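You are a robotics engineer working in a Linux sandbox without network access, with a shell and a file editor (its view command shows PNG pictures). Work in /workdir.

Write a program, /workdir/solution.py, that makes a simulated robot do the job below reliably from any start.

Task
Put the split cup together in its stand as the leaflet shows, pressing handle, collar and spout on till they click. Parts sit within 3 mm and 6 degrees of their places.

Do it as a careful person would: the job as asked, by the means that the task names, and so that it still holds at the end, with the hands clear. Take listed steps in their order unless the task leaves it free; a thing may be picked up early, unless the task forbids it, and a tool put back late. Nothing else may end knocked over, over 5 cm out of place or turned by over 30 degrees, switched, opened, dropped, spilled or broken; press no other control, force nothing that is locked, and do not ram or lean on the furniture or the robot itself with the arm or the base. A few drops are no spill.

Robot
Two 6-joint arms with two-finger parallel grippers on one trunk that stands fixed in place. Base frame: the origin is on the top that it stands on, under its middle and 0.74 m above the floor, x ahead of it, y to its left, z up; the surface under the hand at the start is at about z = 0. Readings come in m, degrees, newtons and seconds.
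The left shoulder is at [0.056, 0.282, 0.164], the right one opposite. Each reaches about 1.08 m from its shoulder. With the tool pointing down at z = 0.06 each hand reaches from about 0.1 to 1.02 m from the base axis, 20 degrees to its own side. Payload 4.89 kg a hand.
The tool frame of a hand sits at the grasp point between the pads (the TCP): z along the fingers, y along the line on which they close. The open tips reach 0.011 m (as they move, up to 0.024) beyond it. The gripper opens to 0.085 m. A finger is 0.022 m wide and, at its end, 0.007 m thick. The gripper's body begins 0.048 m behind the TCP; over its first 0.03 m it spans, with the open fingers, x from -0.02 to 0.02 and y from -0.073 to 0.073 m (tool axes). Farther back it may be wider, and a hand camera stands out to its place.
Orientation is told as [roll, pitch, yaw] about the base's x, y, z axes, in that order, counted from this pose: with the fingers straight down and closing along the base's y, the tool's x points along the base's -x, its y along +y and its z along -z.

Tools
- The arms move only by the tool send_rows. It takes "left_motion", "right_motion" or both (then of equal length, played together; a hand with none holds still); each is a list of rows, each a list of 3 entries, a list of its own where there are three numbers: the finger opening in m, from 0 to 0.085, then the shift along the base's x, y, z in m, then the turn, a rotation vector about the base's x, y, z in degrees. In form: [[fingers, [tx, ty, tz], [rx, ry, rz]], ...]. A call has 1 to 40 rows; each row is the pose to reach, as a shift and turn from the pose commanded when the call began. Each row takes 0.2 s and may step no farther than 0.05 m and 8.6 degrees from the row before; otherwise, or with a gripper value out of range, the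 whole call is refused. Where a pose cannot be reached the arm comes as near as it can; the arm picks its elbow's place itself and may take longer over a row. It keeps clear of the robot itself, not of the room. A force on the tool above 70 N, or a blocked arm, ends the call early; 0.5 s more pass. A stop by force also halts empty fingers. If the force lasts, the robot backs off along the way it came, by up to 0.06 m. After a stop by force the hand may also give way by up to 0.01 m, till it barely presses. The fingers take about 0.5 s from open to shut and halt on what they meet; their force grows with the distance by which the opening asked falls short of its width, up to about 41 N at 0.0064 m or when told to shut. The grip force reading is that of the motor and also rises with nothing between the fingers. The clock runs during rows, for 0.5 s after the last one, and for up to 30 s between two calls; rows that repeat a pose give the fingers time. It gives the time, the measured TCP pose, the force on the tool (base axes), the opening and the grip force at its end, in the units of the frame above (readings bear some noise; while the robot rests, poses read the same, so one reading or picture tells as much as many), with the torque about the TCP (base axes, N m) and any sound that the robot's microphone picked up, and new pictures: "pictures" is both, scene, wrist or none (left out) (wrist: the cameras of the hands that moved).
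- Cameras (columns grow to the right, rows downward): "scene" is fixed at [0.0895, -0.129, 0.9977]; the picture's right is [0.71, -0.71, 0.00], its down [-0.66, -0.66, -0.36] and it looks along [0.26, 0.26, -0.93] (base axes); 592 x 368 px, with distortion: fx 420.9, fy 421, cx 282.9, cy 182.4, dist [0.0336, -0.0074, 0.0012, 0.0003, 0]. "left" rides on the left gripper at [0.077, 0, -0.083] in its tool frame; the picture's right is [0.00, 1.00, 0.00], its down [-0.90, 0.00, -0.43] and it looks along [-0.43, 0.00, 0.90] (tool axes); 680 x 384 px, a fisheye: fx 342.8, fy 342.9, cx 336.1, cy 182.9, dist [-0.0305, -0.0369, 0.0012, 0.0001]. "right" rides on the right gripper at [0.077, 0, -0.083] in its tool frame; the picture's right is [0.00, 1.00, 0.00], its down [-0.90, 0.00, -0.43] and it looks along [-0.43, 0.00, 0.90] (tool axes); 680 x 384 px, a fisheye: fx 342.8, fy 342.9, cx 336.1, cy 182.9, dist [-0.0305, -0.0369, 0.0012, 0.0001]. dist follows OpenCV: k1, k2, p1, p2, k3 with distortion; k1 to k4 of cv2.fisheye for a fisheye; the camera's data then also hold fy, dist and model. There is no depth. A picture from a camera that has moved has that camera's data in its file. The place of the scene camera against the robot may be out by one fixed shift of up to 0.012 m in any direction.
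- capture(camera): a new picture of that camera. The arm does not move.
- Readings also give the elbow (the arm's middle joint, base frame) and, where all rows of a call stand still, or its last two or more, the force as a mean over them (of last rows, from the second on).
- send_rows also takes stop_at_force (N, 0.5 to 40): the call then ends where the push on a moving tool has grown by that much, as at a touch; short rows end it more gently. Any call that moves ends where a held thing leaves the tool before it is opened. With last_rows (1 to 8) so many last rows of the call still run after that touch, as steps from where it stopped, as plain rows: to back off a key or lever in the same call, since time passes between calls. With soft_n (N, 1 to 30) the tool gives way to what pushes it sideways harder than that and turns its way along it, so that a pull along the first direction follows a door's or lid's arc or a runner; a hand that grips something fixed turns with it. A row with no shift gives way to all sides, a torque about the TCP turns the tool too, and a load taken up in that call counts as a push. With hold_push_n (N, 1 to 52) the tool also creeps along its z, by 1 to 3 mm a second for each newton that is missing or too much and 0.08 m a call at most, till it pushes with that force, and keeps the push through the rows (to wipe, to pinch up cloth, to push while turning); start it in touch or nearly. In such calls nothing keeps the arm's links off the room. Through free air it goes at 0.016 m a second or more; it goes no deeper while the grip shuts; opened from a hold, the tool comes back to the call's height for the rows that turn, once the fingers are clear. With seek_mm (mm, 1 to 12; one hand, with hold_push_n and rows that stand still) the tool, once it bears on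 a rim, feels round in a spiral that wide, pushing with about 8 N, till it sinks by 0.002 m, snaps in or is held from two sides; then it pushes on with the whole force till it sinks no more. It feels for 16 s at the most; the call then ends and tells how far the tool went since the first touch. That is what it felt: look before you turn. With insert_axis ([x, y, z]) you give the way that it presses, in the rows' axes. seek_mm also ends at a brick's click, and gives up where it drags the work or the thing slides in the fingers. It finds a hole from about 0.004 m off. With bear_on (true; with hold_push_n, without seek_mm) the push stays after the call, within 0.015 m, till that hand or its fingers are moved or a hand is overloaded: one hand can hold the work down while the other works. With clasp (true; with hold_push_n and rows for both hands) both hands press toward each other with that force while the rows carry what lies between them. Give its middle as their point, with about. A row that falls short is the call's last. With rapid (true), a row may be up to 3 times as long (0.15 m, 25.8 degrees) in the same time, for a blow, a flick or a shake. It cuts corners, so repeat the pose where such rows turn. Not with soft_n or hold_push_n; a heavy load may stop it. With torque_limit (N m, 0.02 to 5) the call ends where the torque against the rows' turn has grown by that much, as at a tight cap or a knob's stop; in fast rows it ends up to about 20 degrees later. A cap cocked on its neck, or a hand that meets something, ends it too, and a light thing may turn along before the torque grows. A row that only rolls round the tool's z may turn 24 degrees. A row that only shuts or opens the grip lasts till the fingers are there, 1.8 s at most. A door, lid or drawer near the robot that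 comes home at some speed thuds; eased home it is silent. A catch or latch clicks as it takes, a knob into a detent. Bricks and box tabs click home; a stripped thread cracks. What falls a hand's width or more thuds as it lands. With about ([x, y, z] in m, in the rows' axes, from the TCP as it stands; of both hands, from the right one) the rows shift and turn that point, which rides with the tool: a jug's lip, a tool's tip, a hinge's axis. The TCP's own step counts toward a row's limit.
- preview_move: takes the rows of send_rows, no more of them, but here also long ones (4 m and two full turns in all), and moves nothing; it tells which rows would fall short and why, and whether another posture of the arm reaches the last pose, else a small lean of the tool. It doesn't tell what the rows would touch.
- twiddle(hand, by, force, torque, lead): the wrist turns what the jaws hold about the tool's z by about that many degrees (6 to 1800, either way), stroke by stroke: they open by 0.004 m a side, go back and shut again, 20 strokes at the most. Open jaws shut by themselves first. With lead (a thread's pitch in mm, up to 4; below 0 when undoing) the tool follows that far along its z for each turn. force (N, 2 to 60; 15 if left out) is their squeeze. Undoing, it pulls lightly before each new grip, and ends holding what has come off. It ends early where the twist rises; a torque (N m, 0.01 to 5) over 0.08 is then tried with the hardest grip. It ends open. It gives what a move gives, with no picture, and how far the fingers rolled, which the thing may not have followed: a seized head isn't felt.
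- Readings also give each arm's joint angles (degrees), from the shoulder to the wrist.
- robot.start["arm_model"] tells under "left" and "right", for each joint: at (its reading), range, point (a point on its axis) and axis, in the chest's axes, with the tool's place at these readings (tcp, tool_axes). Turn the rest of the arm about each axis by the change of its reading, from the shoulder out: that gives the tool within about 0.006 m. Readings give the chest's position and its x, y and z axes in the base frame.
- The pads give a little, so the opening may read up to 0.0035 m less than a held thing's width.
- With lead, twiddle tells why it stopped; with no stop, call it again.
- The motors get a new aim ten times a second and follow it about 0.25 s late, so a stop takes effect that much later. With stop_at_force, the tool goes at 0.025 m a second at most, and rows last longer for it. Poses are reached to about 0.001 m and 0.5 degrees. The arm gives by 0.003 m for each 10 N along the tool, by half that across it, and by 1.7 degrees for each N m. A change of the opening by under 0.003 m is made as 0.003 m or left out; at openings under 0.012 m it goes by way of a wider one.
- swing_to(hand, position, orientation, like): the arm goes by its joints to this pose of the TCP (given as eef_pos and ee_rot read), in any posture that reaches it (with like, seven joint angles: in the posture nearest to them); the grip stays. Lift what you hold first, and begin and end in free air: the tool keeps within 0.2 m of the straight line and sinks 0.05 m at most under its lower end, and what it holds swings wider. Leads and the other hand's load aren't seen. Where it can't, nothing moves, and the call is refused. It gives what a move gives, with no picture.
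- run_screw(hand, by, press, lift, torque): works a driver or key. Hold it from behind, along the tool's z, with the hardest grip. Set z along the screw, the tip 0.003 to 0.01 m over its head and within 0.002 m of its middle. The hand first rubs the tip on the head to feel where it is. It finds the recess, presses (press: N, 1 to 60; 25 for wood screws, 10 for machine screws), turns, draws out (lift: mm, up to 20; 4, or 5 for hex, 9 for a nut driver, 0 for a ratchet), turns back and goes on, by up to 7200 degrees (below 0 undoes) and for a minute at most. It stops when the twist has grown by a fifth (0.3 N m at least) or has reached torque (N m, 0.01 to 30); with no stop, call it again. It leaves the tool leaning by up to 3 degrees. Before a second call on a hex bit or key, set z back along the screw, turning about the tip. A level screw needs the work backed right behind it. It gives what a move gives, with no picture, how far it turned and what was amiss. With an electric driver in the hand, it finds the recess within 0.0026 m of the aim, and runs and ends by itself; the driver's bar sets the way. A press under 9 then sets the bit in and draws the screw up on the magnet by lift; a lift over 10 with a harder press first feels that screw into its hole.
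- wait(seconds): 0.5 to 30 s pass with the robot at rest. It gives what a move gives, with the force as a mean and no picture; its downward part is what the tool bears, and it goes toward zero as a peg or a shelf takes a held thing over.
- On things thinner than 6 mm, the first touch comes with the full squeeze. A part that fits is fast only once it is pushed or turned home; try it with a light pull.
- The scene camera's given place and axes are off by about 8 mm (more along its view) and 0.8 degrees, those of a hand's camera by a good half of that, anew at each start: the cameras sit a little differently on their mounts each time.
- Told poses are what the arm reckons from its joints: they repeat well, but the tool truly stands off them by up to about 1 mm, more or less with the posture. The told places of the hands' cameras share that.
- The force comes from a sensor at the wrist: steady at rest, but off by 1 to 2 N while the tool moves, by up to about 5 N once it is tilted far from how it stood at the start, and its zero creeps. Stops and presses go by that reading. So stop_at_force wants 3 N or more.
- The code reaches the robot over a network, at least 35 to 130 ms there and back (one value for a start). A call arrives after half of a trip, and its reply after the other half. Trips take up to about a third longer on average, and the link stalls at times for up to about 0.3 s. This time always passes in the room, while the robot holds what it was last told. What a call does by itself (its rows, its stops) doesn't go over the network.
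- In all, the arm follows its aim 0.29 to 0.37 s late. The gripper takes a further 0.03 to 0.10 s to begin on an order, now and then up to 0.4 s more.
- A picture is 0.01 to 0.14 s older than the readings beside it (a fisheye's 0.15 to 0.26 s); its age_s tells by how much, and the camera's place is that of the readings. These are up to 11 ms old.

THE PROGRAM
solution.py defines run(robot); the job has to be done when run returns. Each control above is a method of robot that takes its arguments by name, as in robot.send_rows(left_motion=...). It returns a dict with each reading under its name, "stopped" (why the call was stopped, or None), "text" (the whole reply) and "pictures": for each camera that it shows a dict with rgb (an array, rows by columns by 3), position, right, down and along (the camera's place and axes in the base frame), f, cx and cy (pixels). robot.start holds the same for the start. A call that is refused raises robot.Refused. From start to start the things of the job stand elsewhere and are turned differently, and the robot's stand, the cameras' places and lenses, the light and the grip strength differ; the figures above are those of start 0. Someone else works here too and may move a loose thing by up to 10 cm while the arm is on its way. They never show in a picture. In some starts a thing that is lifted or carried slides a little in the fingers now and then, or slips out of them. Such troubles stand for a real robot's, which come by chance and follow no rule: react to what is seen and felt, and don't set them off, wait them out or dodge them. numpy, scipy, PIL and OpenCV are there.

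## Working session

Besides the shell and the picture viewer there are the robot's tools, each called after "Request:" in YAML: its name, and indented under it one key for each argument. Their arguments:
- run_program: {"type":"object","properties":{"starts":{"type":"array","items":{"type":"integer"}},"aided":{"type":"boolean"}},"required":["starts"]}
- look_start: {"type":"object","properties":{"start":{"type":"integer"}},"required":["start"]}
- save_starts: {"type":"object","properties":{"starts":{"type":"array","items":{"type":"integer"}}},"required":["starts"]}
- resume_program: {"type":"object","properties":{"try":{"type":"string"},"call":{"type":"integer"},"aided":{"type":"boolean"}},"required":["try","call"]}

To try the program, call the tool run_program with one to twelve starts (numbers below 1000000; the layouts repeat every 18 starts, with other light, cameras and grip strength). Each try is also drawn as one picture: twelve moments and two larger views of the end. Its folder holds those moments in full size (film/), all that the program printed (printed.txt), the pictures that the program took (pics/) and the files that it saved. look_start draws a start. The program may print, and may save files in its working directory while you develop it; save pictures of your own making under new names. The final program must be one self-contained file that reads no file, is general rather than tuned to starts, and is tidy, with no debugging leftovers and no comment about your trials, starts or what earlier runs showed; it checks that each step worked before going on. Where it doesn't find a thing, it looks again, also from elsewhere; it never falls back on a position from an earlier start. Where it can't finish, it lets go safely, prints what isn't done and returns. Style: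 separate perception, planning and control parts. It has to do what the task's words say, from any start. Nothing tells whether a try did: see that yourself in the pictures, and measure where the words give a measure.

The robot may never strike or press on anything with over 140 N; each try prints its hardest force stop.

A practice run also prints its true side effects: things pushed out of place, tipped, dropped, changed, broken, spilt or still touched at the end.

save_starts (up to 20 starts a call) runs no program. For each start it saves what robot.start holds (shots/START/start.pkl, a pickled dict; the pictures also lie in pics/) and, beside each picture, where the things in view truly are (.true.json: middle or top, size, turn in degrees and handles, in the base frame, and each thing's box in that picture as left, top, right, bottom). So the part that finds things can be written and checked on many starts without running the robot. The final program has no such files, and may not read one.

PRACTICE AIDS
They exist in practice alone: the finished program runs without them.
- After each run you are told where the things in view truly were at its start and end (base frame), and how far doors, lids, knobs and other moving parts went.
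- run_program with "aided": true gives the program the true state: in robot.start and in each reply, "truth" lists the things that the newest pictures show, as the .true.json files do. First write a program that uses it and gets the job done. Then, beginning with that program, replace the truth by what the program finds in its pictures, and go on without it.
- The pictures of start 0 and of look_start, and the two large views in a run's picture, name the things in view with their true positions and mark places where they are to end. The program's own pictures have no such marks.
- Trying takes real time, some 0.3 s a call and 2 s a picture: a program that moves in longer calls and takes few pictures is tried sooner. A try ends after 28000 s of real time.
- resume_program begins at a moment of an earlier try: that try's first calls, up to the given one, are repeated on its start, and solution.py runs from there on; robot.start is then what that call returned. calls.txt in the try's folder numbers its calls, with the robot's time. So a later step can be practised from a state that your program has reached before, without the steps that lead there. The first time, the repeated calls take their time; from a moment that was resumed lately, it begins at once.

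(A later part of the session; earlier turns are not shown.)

```bash
cd /workdir && ls && ls dev src && wc -l src/*.py
```

```text
dev
pics
runs
shots
solution.py
src
start0
dev:
ba.py
base.py
build.py
cam.py
d1.py
d10.py
d2.py
d3.py
d4.py
d5.py
d6.py
d7.py
d8.py
d9.py
emu.py
emu2.sh
leaf0.png
leaf1.png
leaf2.png
leaf3.png
lib.py
m.py
meas.py
mont.py
mount_left.npy
photo.py
s.sh
s0.png
s1.png
sheet.png
sheet.py
sheet2.png
src_010
src_014
t1.py
t2.py
t3.py
tail.py
w.py
why.py

src:
00_head.py
10_shapes.py
20_vision.py
30_search.py
40_scene.py
50_arm.py
55_grasps.py
60_planner.py
70_control.py
80_job.py
   226 src/00_head.py
   131 src/10_shapes.py
   288 src/20_vision.py
   209 src/30_search.py
   109 src/40_scene.py
    91 src/50_arm.py
   151 src/55_grasps.py
   314 src/60_planner.py
   148 src/70_control.py
   385 src/80_job.py
  2052 total
```

```bash
cd /workdir && cat src/00_head.py src/10_shapes.py src/20_vision.py
```

```text
import contextlib
import functools
import itertools
from collections import Counter, defaultdict
from dataclasses import dataclass, replace

import cv2
import numpy as np
from scipy.linalg import block_diag
from scipy.spatial import ConvexHull
from scipy.spatial.distance import cdist
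from scipy.spatial.transform import Rotation

MM = 1e-3
DEG = np.pi / 180
X, Y, Z = np.eye(3)


# ======================================================================================
# Geometry: poses are 4 x 4 matrices, lengths are in m and angles in degrees
# ======================================================================================

def unit(v):
    v = np.asarray(v, float)
    return v / np.maximum(np.linalg.norm(v, axis=-1, keepdims=True), 1e-12)


def pose_of(position=(0, 0, 0), axes=None):
    pose = np.eye(4)
    pose[:3, 3] = position
    if axes is not None:
        pose[:3, :3] = axes
    return pose


def shift(x=0.0, y=0.0, z=0.0):
    return pose_of((x, y, z))


def turn(axis, angle):
    return pose_of(axes=Rotation.from_rotvec(unit(axis) * angle * DEG).as_matrix())


def inverse(pose):
    return pose_of(-pose[:3, :3].T @ pose[:3, 3], pose[:3, :3].T)


def carry(pose, points):
    return np.asarray(points, float) @ pose[:3, :3].T + pose[:3, 3]


def moved(pose, by):
    """The pose shifted in base axes."""
    return pose_of(by) @ pose


def twist_pose(twist):
    return pose_of(twist[3:], Rotation.from_rotvec(twist[:3]).as_matrix())


def pose_twist(pose):
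    return np.r_[Rotation.from_matrix(pose[:3, :3]).as_rotvec(), pose[:3, 3]]


def apart(a, b):
    """Distance and angle between two poses."""
    twist = pose_twist(inverse(a) @ b)
    return np.linalg.norm(twist[3:]), np.linalg.norm(twist[:3]) / DEG


def angle_between(a, b):
    return np.arccos(np.clip(unit(a) @ unit(b), -1, 1)) / DEG


def heading(v):
    return np.arctan2(v[1], v[0]) / DEG


def wrap(angle):
    return (angle + 180) % 360 - 180


def between(a, b, part):
    """The pose that lies this part of the way from a to b."""
    spin = Rotation.from_matrix(b[:3, :3] @ a[:3, :3].T).as_rotvec()
    return pose_of(a[:3, 3] + part * (b[:3, 3] - a[:3, 3]),
                   Rotation.from_rotvec(spin * part).as_matrix() @ a[:3, :3])


def box(x0, x1, y0, y1, z0, z1):
    """Corners of a box given in mm."""
    return np.array(list(itertools.product((x0, x1), (y0, y1), (z0, z1)))) * MM


def rounded_box(x0, x1, y0, y1, z0, z1, radius):
    core = box(x0 + radius, x1 - radius, y0 + radius, y1 - radius, z0 + radius, z1 - radius)
    sides = np.sign(core - core.mean(0))
    arc = [np.roll([np.cos(a), np.sin(a), 0], k) for k in range(3) for a in np.arange(3) * np.pi / 6]
    return (core[:, None] + sides[:, None] * np.array(arc) * radius * MM).reshape(-1, 3)


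def drum(radius, z0, z1, sides=48):
    """Corners of an upright cylinder given in mm."""
    a = np.arange(sides) * 2 * np.pi / sides
    radius = radius * 2 / (1 + np.cos(np.pi / sides))
    return np.array([[radius * np.cos(t), radius * np.sin(t), z] for z in (z0, z1) for t in a]) * MM


class Hull:
    """A convex solid, with points sampled along its edges."""

    def __init__(self, corners, spacing=2.5 * MM):
        self.corners = corners
        planes = ConvexHull(corners).equations
        on = np.abs(corners @ planes[:, :3].T + planes[:, 3]) < 1e-7
        on, first = np.unique(on, axis=1, return_index=True)
        self.normals, self.offsets = planes[first, :3], planes[first, 3]
        i, j = np.nonzero(np.triu(on.astype(int) @ on.T >= 2, 1))
        spans = corners[j] - corners[i]
        counts = (np.linalg.norm(spans, axis=1) / spacing + 0.27).astype(int)
        edge = np.repeat(np.arange(len(i)), counts)
        rank = np.arange(len(edge)) - (np.cumsum(counts) - counts)[edge]
        self.points = corners[i][edge] + spans[edge] * ((rank + 1) / (counts[edge] + 1))[:, None]
        self.tangents = unit(spans)[edge]
        self.faces = self.normals[np.argsort(~(on[i] & on[j]), axis=1)[:, :2]][edge]
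        self.sharp = np.sum(self.faces[:, 0] * self.faces[:, 1], 1) < 0.8

    def span(self, eye, rays):
        """Where rays enter and leave the solid, and through which faces."""
        slope = rays @ self.normals.T
        slope[np.abs(slope) < 1e-9] = 1e-9
        t = -(self.normals @ eye + self.offsets) / slope
        enter, leave = np.where(slope < 0, t, -np.inf), np.where(slope > 0, t, np.inf)
        return enter.max(1), leave.min(1), self.normals[enter.argmax(1)], self.normals[leave.argmin(1)]

    def distance(self, points):
        """About how far points lie outside; below zero inside."""
        nearest, first = points, None
        for _ in range(3):
            beyond = nearest @ self.normals.T + self.offsets
            face, most = beyond.argmax(1), beyond.max(1)
            nearest = nearest - np.maximum(most, 0)[:, None] * self.normals[face]
            first = most if first is None else first
        return np.where(first > 0, np.linalg.norm(points - nearest, axis=1), first)


class Solid:
    """A convex solid of one colour, less a convex hollow. Only traced solids are fitted to pictures."""

    def __init__(self, corners, colour, hollow=None, traced=True):
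        self.hull, self.colour, self.traced = Hull(corners), colour, traced
        self.hollow = None if hollow is None else Hull(hollow)
        self.middle = corners.mean(0)
        self.reach = np.linalg.norm(corners - self.middle, axis=1).max()
        self.low, self.high = corners.min(0), corners.max(0)
        if hollow is not None:
            outer, inner = (np.column_stack([h.normals, h.offsets]) for h in (self.hull, self.hollow))
            self.walls = inner[np.abs(inner[:, None] - outer).max(2).min(1) > 1e-6]

    def distance(self, points):
        distance = self.hull.distance(points)
        if self.hollow is None:
            return distance
        return np.maximum(distance, -(points @ self.walls[:, :3].T + self.walls[:, 3]).max(1))

    def cast(self, eye, rays):
        """Depth and surface normal where rays first meet the solid."""
        enter, leave, face, _ = self.hull.span(eye, rays)
        if self.hollow is not None:
            opens, closes, _, wall = self.hollow.span(eye, rays)
            inside = (opens < enter + 1e-6) & (closes > enter)
            enter = np.where(inside, closes, enter)
            face[inside] = -wall[inside]
        return np.where((enter < leave - 1e-6) & (enter > 0), enter, np.inf), face


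class Shape:
    """A rigid part made of solids; the first gives it its colour."""

    def __init__(self, *solids):
        self.solids = solids
        self.corners = np.vstack([s.hull.corners for s in solids])
        self.low, self.high = self.corners.min(0), self.corners.max(0)
        self.middle, self.colour = (self.low + self.high) / 2, solids[0].colour
        self.radius = np.linalg.norm(self.corners - self.middle, axis=1).max()
        self.balls = np.array([s.middle for s in solids]), np.array([s.reach for s in solids])
        hulls = [h for s in solids if s.traced for h in (s.hull, s.hollow) if h is not None]
        self.points, self.tangents, self.faces, self.sharp = (
            np.concatenate([getattr(h, key) for h in hulls]) if hulls else None
            for key in ("points", "tangents", "faces", "sharp"))

    def skin(self):
        """Points spread over the edges, at most one in each 3 mm cell."""
        points = np.vstack([self.corners, *[h.points for s in self.solids for h in (s.hull, s.hollow) if h is not None]])
        return points[np.unique(np.round(points / (3 * MM)), axis=0, return_index=True)[1]]

    def flesh(self):
        """Points spread through the traced solids, more of them in the larger ones."""
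        random, points = np.random.default_rng(0), []
        for solid in (s for s in self.solids if s.traced):
            inner = random.uniform(solid.low, solid.high, (2000, 3))
            points.append(inner[solid.distance(inner) < -0.9 * MM][:int(solid.reach / (0.5 * MM))])
        return random.permutation(np.vstack(points))

    def edges_from(self, eye):
        """Indices of the edge points that can show as a crease or an outline from there."""
        facing = np.einsum("nfk,nk->nf", self.faces, self.points - eye) < 0
        return np.flatnonzero(self.sharp | (facing[:, 0] != facing[:, 1]))

    def solids_along(self, eye, rays):
        """The solids that some rays may meet, each with the indices of those rays."""
        offsets = self.balls[0] - eye
        near = (np.sum(offsets ** 2, 1) - self.balls[1] ** 2)[:, None] < (offsets @ rays.T) ** 2
        return [(self.solids[k], np.flatnonzero(near[k])) for k in np.flatnonzero(near.any(1))]

    def clearance(self, points, radii, horizon):
        """The least distance from balls at these points, if it is under the horizon."""
        near = np.maximum(self.low - points, points - self.high).max(1) < radii + horizon
        points, radii, least = points[near], radii[near], horizon
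        for solid in self.solids if len(points) else ():
            near = np.maximum(solid.low - points, points - solid.high).max(1) < radii + least
            if near.any():
                least = min(least, (solid.distance(points[near]) - radii[near]).min())
        return least


# ======================================================================================
# The kit and the gripper. Each part's frame has z up as it is when assembled; the x of
# stand and cup points to the handle. Numbers are in mm.
# ======================================================================================

def spun(corners, angle):
    return carry(turn(Z, angle), corners)


def trough(back, tip, floor):
    """The spout's tapered, rising channel, by its half widths and its floor's height at the back."""
    return np.array([[x, side * half, z + rise] for x, half, rise in ((14.5, back, 0), (-33.4, tip, 4.1))
                     for side in (-1, 1) for z in (floor, 65.5)]) * MM


def ribs():
    return [Solid(spun(box(inner, np.sqrt(41.5 ** 2 - y ** 2), y - 1, y + 1, 3, 77), angle), "white", traced=False)
            for groove, inner in ((0, 33.5), (13, 30.5), (-13, 30.5), (26, 22), (-26, 22))
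            for y in (groove - 3.1, groove + 3.1) for angle in (0, 180)]


def divider(length, colour):
    return Shape(Solid(box(-length / 2, length / 2, -1.5, 1.5, 0, 75), colour))


SHAPES = {
    "stand": Shape(
        Solid(rounded_box(-80, 80, -65, 65, -14, 0, 4), "grey"),
        *[Solid(spun(box(44, 52, -13, 13, 0, 20), a), "grey", traced=False) for a in (45, 135, 225, 315)],
        *[Solid(box(48, 66, y - 2.5, y + 2.5, 0, 14), "teal") for y in (-6, 6)]),
    "cup": Shape(
        Solid(drum(43.2, 0, 80), "white", drum(40, 3, 80)),
        Solid(box(48, 64, -10, 10, 32, 60), "white", box(50.3, 61.9, -8, 8, 35, 60)),
        Solid(box(-64, -48, -8, 8, 32, 60), "white", box(-61.9, -50.3, -6, 6, 35, 60)),
        *[Solid(spun(box(42, 48, -4, 4, 32, 60), a), "white", traced=False) for a in (0, 180)],
        Solid(box(43, 63, -3, 3, 0.5, 32), "teal"),
        *ribs()),
    "long divider": divider(78, "pink"),
    "medium divider": divider(73, "lime"),
    "short divider": divider(56, "orange"),
    "handle": Shape(
        Solid(rounded_box(-11, 52, -9, 9, 24, 34, 2.2), "teal"),
        Solid(rounded_box(37.2, 51.7, -8.6, 8.6, -21.7, 26, 3.5), "teal"),
        Solid(box(-4.6, 4.6, -6.4, 6.4, 0.3, 24), "teal")),
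    "collar": Shape(
        Solid(drum(47.9, 8, 16), "teal", drum(34.6, 8, 16)),
        Solid(drum(47.9, 0, 8), "teal", drum(45, 0, 8))),
    "spout": Shape(
        Solid(trough(19, 9, 52.5), "teal", trough(16, 6, 55.5)),
        Solid(box(-7, 7, -7.7, 7.7, 24, 52), "teal"),
        Solid(box(-4.5, 4.5, -4.5, 4.5, 0, 24), "teal")),
    "lid": Shape(
        Solid(drum(39.1, 7, 10), "white"),
        Solid(drum(34, 0, 7), "white", traced=False),
        Solid(drum(8.8, 10, 24.4, 20), "grey"),
        Solid(drum(11.7, 24.4, 31.5, 24), "grey")),
}

BOARD_THICKNESS, STAND_HEIGHT = 9 * MM, 14 * MM
RACKS = ((200, -60), (200, 30), (200, 120), (330, -15), (330, 75))

# The board with its holders, in the frame of the stand that is fixed on it.
SHAPES["board"] = Shape(
    Solid(box(-440, 440, -140, 200, -23, -14), "wood", traced=False),
    *[Solid(box(x - 22, x + 22, y - 10, y + 10, -14, 1), "wood", box(x - 22, x + 22, y - 2.2, y + 2.2, -14, 1), False)
      for x, y in RACKS],
    Solid(box(-309, -291, 96, 114, -14, 42), "wood", box(-305.5, -294.5, 99.5, 110.5, 18, 42), False),
    Solid(box(-352, -336, -50, -30, -14, 42), "wood", traced=False),
    Solid(drum(42, -14, -6, 24) + 140 * MM * Y, "wood", drum(35, -14, -6, 24) + 140 * MM * Y, False))

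# What bounds the working space round the board: the table, the leaflet, two walls and a sill.
SHAPES["room"] = Shape(*[Solid(corners, "room", traced=False) for corners in (
    box(-900, 900, -600, 600, -60, -23),
    np.array([[x, y, z] for x in (-300, 300) for y, z in ((198, -23), (335, 252), (430, 252), (430, -23))]) * MM,
    box(-900, 900, 400, 500, -23, 1200),
    box(605, 700, -600, 500, -23, 1200),
    box(-900, -265, 330, 430, 85, 140))])

# The bracket and pole that carry the scene camera, in the base frame.
SHAPES["mast"] = Shape(*[Solid(corners, "room", traced=False) for corners in (
    box(-130, 75, -55, 55, 0, 140),
    np.vstack([box(-20, 20, -20, 20, 117, 118), box(-180, -140, -20, 20, 699, 700)]))])


def resting(kind, down, period=360, level=BOARD_THICKNESS):
    """The part's pose at rest with this direction of its own downward, and the turn after which it looks the same."""
    pose = pose_of(axes=Rotation.align_vectors([-Z], [unit(down)])[0].as_matrix())
    return shift(z=level - carry(pose, SHAPES[kind].corners)[:, 2].min()) @ pose, period


RESTS = {
    "stand": [resting("stand", -Z)],
    "cup": [resting("cup", -Z)],
    **{kind: [resting(kind, -Z, 180), resting(kind, Y, 180)]
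       for kind in ("long divider", "medium divider", "short divider")},
    "handle": [resting("handle", Y), resting("handle", -Y)],
    "collar": [resting("collar", -Z, 1)],
    "spout": [resting("spout", -Z, level=41 * MM)],
    "lid": [resting("lid", -Z, 1)],
}


def fingertip(gap):
    """How far the tips reach beyond the TCP at this opening."""
    return np.sqrt(0.0575 ** 2 - (gap / 2 - 0.0057) ** 2) - 0.033


@functools.lru_cache(maxsize=None)
def gripper_at(millimetres):
    h, tip = millimetres / 2, fingertip(millimetres * MM) / MM
    swing = np.arctan2(37, 44) - np.arcsin((h - 5.7) / 57.5) - 0.12
    crank_y, crank_z = 30.6 + 31.7 * np.cos(swing), -83.5 + 31.7 * np.sin(swing)
    links = (
        [(11, h, tip), (11, h + 7.5, tip), (11, h + 7.5, tip - 38), (11, h, tip - 38)],
        [(7.5, h + 7, tip - 5), (7.5, h + 13, tip - 6), (13.5, h + 31, tip - 45), (13.5, h + 28, tip - 55),
         (13.5, h + 2, tip - 49), (13.5, h + 2, tip - 39)],
        [(19.5, h + 2, tip - 43), (19.5, h + 8, tip - 38.5), (19.5, h + 13, tip - 45), (19.5, 19, -82), (19.5, 7, -80)],
        [(14, h + 19, tip - 52), (14, h + 31, tip - 46), (14, crank_y + 7, crank_z + 2), (14, crank_y + 3, crank_z - 7),
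         (14, 30, -90), (14, crank_y - 6, crank_z)])
    pieces = [np.array(link) * MM * [1, side, 1] for link in links for side in (-1, 1)]
    pieces = [np.vstack([piece, piece * [-1, 1, 1]]) for piece in pieces]
    pieces += [box(-15, 15, -25, 25, -105, -48), box(-15, 15, -43, 43, -105, -70), drum(38, -160, -103, 12),
               box(-57, -30, -18, 18, -121, -82), box(62, 99, -14, 14, -116, -81), box(36, 66, -6, 6, -127, -103)]
    return Shape(*[Solid(corners, "black", traced=False) for corners in pieces])


def gripper_shape(gap):
    """The gripper with its camera, in its tool frame."""
    return gripper_at(int(np.clip(round(gap / MM), 0, 85)))


# ======================================================================================
# Perception, part 1: pictures, and fitting the parts' edges to them
# ======================================================================================

WOOD = np.exp([0.15, 0.0, -0.28])
NEUTRAL = ("white", "grey")


def ramp(value, low, high):
    return np.clip((value - low) / (high - low), 0, 1)


def likeness(rgb, colour):
    """How well white-balanced pixels match a colour of the kit, from 0 to 1."""
    r, g, b = np.moveaxis(np.log(np.maximum(rgb, 0) + 6), -1, 0)
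    red, blue = r - g, b - g
    if colour == "teal":
        return ramp(-red, 0.10, 0.28) * ramp(blue, -0.40, -0.22) * ramp(-blue, -0.36, -0.24)
    if colour == "pink":
        return ramp(red, 0.25, 0.45) * ramp(blue + 0.35 * red, -0.05, 0.12)
    if colour == "lime":
        return ramp(-blue - 2.2 * np.abs(red), 0.2, 0.45)
    if colour == "orange":
        return ramp(red, 0.35, 0.5) * ramp(-blue, 0.18, 0.3)
    if colour not in NEUTRAL:
        return np.ones_like(red)
    neutral = ramp(blue - red, -0.36, -0.20) * ramp(red, -0.30, -0.16) * ramp(-red, -0.35, -0.2)
    if colour == "white":
        return neutral * ramp(g, np.log(45), np.log(75))
    return neutral * ramp(-g, -np.log(210), -np.log(170))


class Unknown:
    """A pose under estimation, with a prior; it is fixed while it has no spread."""

    def __init__(self, pose=None):
        self.pose = np.eye(4) if pose is None else pose.copy()
        self.prior = self.stiffness = None

    def expect(self, spread, frame=None, prior=None):
        """Sets the prior, by default the present pose. The spread is in degrees and mm, about the frame or its own axes."""
        self.prior, self.stiffness = (self.pose if prior is None else prior).copy(), None
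        if spread is not None:
            local = np.eye(4) if frame is None else inverse(frame) @ self.pose
            axes = local[:3, :3]
            adjoint = np.block([[axes, np.zeros((3, 3))], [np.cross(local[:3, 3], axes.T).T, axes]])
            scaled = adjoint / (np.asarray(spread, float) * np.repeat([DEG, MM], 3))[:, None]
            self.stiffness = scaled.T @ scaled
        return self


class Body(Unknown):
    """A shape in the base frame or, while a hand holds it, in that hand's tool frame."""

    def __init__(self, kind, pose, hand=None, shape=None):
        super().__init__(pose)
        self.kind, self.hand, self.shape = kind, hand, shape or SHAPES[kind]
        self.support = self.evidence = self.fidelity = 0.0
        self.views, self.seat = [], None

    @property
    def middle(self):
        return carry(self.pose, self.shape.middle)

    def seen_in(self, view):
        return self.pose if self.hand is None else view.tools[self.hand] @ self.pose

    def expect_resting(self, tilt, yaw, across, height, prior=None):
        return self.expect((tilt, tilt, yaw, across, across, height), pose_of(self.middle), prior)


class Camera(Unknown):
    """A hand's camera: its pose in the tool frame, its lens and its colour cast."""

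    def __init__(self, picture, hand, tool):
        u, _, vt = np.linalg.svd(np.column_stack([picture[k] for k in ("right", "down", "along")]))
        super().__init__(inverse(tool) @ pose_of(picture["position"], u @ vt))
        self.hand, self.gain = hand, np.ones(3)
        self.focal = np.array([picture["f"], picture["fy"]])
        self.centre = np.array([picture["cx"], picture["cy"]])
        self.dist = np.asarray(picture["dist"], float)
        self.size = np.array(np.shape(picture["rgb"])[1::-1])

    def balance(self, rgb):
        """Sets the colour gains from a picture that mostly shows the wooden board."""
        logs = np.log(rgb[rgb.min(2) > 50] + 6.0)
        self.gain = WOOD / np.exp(np.median(logs - logs[:, 1:2], axis=0))

    def bend(self, theta):
        return theta * np.polyval(np.r_[self.dist[::-1], 1], theta ** 2)

    def pixels(self, points):
        off = np.maximum(np.hypot(points[..., 0], points[..., 1]), 1e-9)
        bent = self.bend(np.minimum(np.arctan2(off, points[..., 2]), 1.25))
        return self.centre + self.focal * points[..., :2] * (bent / off)[..., None]

    def rays(self, pixels):
        flat = (np.asarray(pixels, float) - self.centre) / self.focal
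        bent = np.maximum(np.linalg.norm(flat, axis=-1), 1e-9)
        table = np.linspace(0, 1.25, 400)
        theta = np.interp(bent, self.bend(table), table)
        return np.concatenate([flat * (np.sin(theta) / bent)[..., None], np.cos(theta)[..., None]], -1)


def cast(eye, rays, placed):
    """Depth, normal, colour and index of what the rays meet first among pairs of shape and pose."""
    depth, normal = np.full(len(rays), 9.0), np.zeros((len(rays), 3))
    colour, owner = np.full(len(rays), "", "U6"), np.full(len(rays), -1)
    for index, (shape, pose) in enumerate(placed):
        local_eye, local_rays = carry(inverse(pose), eye), rays @ pose[:3, :3]
        for solid, near in shape.solids_along(local_eye, local_rays):
            d, n = solid.cast(local_eye, local_rays[near])
            first = d < depth[near]
            hit = near[first]
            depth[hit], normal[hit], colour[hit], owner[hit] = d[first], n[first] @ pose[:3, :3].T, solid.colour, index
    return depth, normal, colour, owner


class View:
    """A hand camera's picture, with where both grippers were. The sway is the error in that arm's told pose."""

    def __init__(self, camera, rgb, tools, gaps):
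        self.camera, self.tools, self.sway = camera, tools, Unknown()
        self.rgb = (rgb * camera.gain).astype(np.float32)
        bright = (cv2.blur(self.rgb.max(2), (5, 5)) > 6).astype(np.uint8)
        self.lit = cv2.erode(bright, np.ones((7, 7), np.uint8), borderValue=0)
        self.grippers = [Body("gripper", np.eye(4), hand, gripper_shape(gaps[hand])) for hand in tools]

    @property
    def pose(self):
        return self.tools[self.camera.hand] @ self.camera.pose @ self.sway.pose

    @property
    def eye(self):
        return self.pose[:3, 3]

    def pixels(self, points):
        return self.camera.pixels(carry(inverse(self.pose), points))

    def rays(self, pixels):
        return self.camera.rays(pixels) @ self.pose[:3, :3].T

    def on_level(self, rays, height):
        return self.eye + rays * ((height - self.eye[2]) / np.minimum(rays[..., 2], -1e-3))[..., None]

    def cast(self, rays, bodies):
        return cast(self.eye, rays, [(body.shape, body.seen_in(self)) for body in bodies])


def sample(image, pixels, smooth=cv2.INTER_LINEAR):
    """The image's values at an array of pixels with two leading axes."""
    pixels = pixels.astype(np.float32)
    return cv2.remap(image, pixels[..., 0], pixels[..., 1], smooth)


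@dataclass
class Edges:
    """Edge points of a body that show in a view, and where the picture has them."""
    view: View
    body: Body
    index: np.ndarray
    pixels: np.ndarray
    across: np.ndarray
    colours: np.ndarray
    brighter: np.ndarray
    found: np.ndarray = None
    weight: np.ndarray = None

    def local(self):
        return carry(inverse(self.view.pose) @ self.body.seen_in(self.view), self.body.shape.points[self.index])

    def misfit(self):
        return np.sum((self.view.camera.pixels(self.local()) - self.found) * self.across, 1)

    def misses(self):
        """By how many pixels each point misses an edge in the picture."""
        return np.where(self.weight > 0.12, np.abs(self.misfit()), np.inf)


def visible_edges(view, body, bodies):
    """Keeps the edge points that nothing hides and whose two sides differ in colour, slope or depth."""
    pose, eye = body.seen_in(view), view.eye
    index = body.shape.edges_from(carry(inverse(pose), eye))
    points, tangents = carry(pose, body.shape.points[index]), body.shape.tangents[index] @ pose[:3, :3].T
    pixels = view.pixels(points)
    sideways = np.cross(tangents, unit(points - eye))
    keep = (sample(view.lit, pixels[None], cv2.INTER_NEAREST)[0] > 0) & (np.linalg.norm(sideways, axis=1) > 0.15)
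    index, points, tangents, pixels, sideways = (a[keep] for a in (index, points, tangents, pixels, unit(sideways)))
    if not len(index):
        return None
    distance = np.linalg.norm(points - eye, axis=1)
    step = sideways * (distance * 0.8 / view.camera.focal[0])[:, None]
    scene = [body] + [b for b in bodies if b is not body]
    depth, normal, colour, owner = (a.reshape(3, len(points), *a.shape[1:]) for a in
                                    view.cast(unit(np.vstack([points - step, points + step, points]) - eye), scene))
    unhidden = depth[2] > distance - 1.2 * MM
    depth, normal, colour, owner = depth[:2], normal[:2], colour[:2], owner[:2]
    hands = view.cast(unit(np.vstack([points - 3 * step, points + 3 * step]) - eye), view.grippers)[0].reshape(2, -1)
    level = np.abs(depth - distance) < 10 * MM
    differs = (colour[0] != colour[1]) | (np.sum(normal[0] * normal[1], 1) < 0.75) | ~level.all(0)
    keep = (unhidden & differs & ((owner == 0) & level).any(0) & (depth > distance - 10 * MM).all(0)
            & (hands > distance + 10 * MM).all(0))
    if not keep.any():
        return None
    along = unit(view.pixels(points + tangents * 0.1 * MM) - pixels)
    across = along[:, ::-1] * [1, -1]
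    across *= np.sign(np.sum(across * (view.pixels(points + step) - pixels), 1))[:, None]
    brighter = np.where(colour[0] == colour[1], normal[1, :, 2] - normal[0, :, 2], 0)
    return Edges(view, body, index[keep], pixels[keep], across[keep], colour[:, keep], brighter[keep])


def search_edges(edges, reach):
    """Looks across each edge point for the step in the picture that suits the colours on its two sides."""
    steps = np.arange(-reach - 3, reach + 3.1, 0.5)
    line = edges.pixels[:, None] + steps[:, None] * edges.across[:, None]
    along = (edges.across[:, ::-1] * [1, -1])[:, None]
    profile = np.mean([sample(edges.view.rgb, line + k * along, cv2.INTER_CUBIC) for k in (-1, 0, 1)], 0)
    change = profile[:, 8:-4] - profile[:, 4:-8]
    sides, steps = np.stack([profile[:, 2:-10], profile[:, 10:-2]]), steps[6:-6]
    size = np.linalg.norm(change, axis=2)
    contrast = size / (np.linalg.norm(sides.mean(0), axis=2) + 40)
    suits = np.ones_like(size)
    for colour in set(edges.colours.ravel()) - {"", "wood"}:
        match = likeness(sides, colour)
        has = (edges.colours == colour)[..., None]
        suits *= np.where(has, 0.1 + 0.9 * match, 1).prod(0)
        suits *= np.where(has[::-1] & ~has, 1 - (0.4 if colour in NEUTRAL else 0.8) * match, 1).prod(0)
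    suits *= np.where(change.sum(2) * edges.brighter[:, None] < -0.5 * size, 0.3, 1)
    peak = np.zeros_like(size, bool)
    peak[:, 1:-1] = (size[:, 1:-1] >= size[:, :-2]) & (size[:, 1:-1] > size[:, 2:])
    quality = peak * suits * contrast / (contrast + 0.12) * ramp(contrast, 0.02, 0.06)
    best = np.clip((quality * np.exp(-0.5 * (steps / reach) ** 2)).argmax(1), 1, len(steps) - 2)
    row = np.arange(len(best))
    low, top, high = size[row, best - 1], size[row, best], size[row, best + 1]
    offset = steps[best] + 0.25 * np.clip((high - low) / np.maximum(2 * top - low - high, 1e-6), -1, 1)
    edges.found = edges.pixels + offset[:, None] * edges.across
    edges.weight = quality[row, best]
    return edges


def adjust(traces, unknowns, tolerance):
    """One robust Gauss-Newton step on all unknown poses."""
    place = {id(u): slice(6 * k, 6 * k + 6) for k, u in enumerate(unknowns)}
    normal = block_diag(*[u.stiffness for u in unknowns])
    pull = -normal @ np.concatenate([pose_twist(inverse(u.prior) @ u.pose) for u in unknowns])
    for edges in traces:
        view, body, local = edges.view, edges.body, edges.local()
        misfits = np.sum((view.camera.pixels(local + 1e-6 * np.eye(4, 3)[:, None]) - edges.found) * edges.across, 2)
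        misfit, slope = misfits[3], (misfits[:3] - misfits[3]).T / 1e-6
        body_slope = slope @ (inverse(view.pose) @ body.seen_in(view))[:3, :3]
        by_camera = -np.hstack([np.cross(local, slope), slope])
        by_body = np.hstack([np.cross(body.shape.points[edges.index], body_slope), body_slope])
        jacobian = np.zeros((len(local), len(pull)))
        for unknown, block in ((body, by_body), (view.camera, by_camera), (view.sway, by_camera)):
            if id(unknown) in place:
                jacobian[:, place[id(unknown)]] = block
        weight = edges.weight / (1 + (misfit / tolerance) ** 2) ** 2 / max(tolerance, 1.0) ** 2
        normal += jacobian.T @ (jacobian * weight[:, None])
        pull -= jacobian.T @ (weight * misfit)
    step = np.linalg.solve(normal, pull)
    for unknown in unknowns:
        unknown.pose = unknown.pose @ twist_pose(step[place[id(unknown)]])


SWAY = (0.06, 0.06, 0.06, 0.4, 0.4, 0.4)
COARSE, FINE, SETTLED = (14, 10, 7, 5, 3, 2, 2), (7, 5, 3, 2, 2), (3, 2, 2)


def fit(views, bodies, others=(), reaches=FINE, loose=()):
    """Fits the bodies, and the loose cameras or sways, to the pictures. The other bodies only hide things.

    Each body is left with its evidence (edge points confirmed), its support (their share of those expected)
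    and its fidelity (the like share, counting each point by how closely it fits).
    """
    unknowns = [u for u in (*bodies, *loose) if u.stiffness is not None]
    traces = []
    for reach in reaches:
        traces = [visible_edges(view, body, [*bodies, *others]) for view in views for body in bodies]
        traces = [search_edges(edges, reach) for edges in traces if edges is not None]
        for tolerance in (reach, reach / 2, reach / 2.5) if unknowns else ():
            adjust(traces, unknowns, tolerance)
    for body in bodies:
        misses = np.concatenate([[np.inf], *[edges.misses() for edges in traces if edges.body is body]])
        body.evidence = np.sum(misses < 1.1)
        body.support, body.fidelity = body.evidence / len(misses), np.mean(np.exp(-misses ** 2))
    return traces
```

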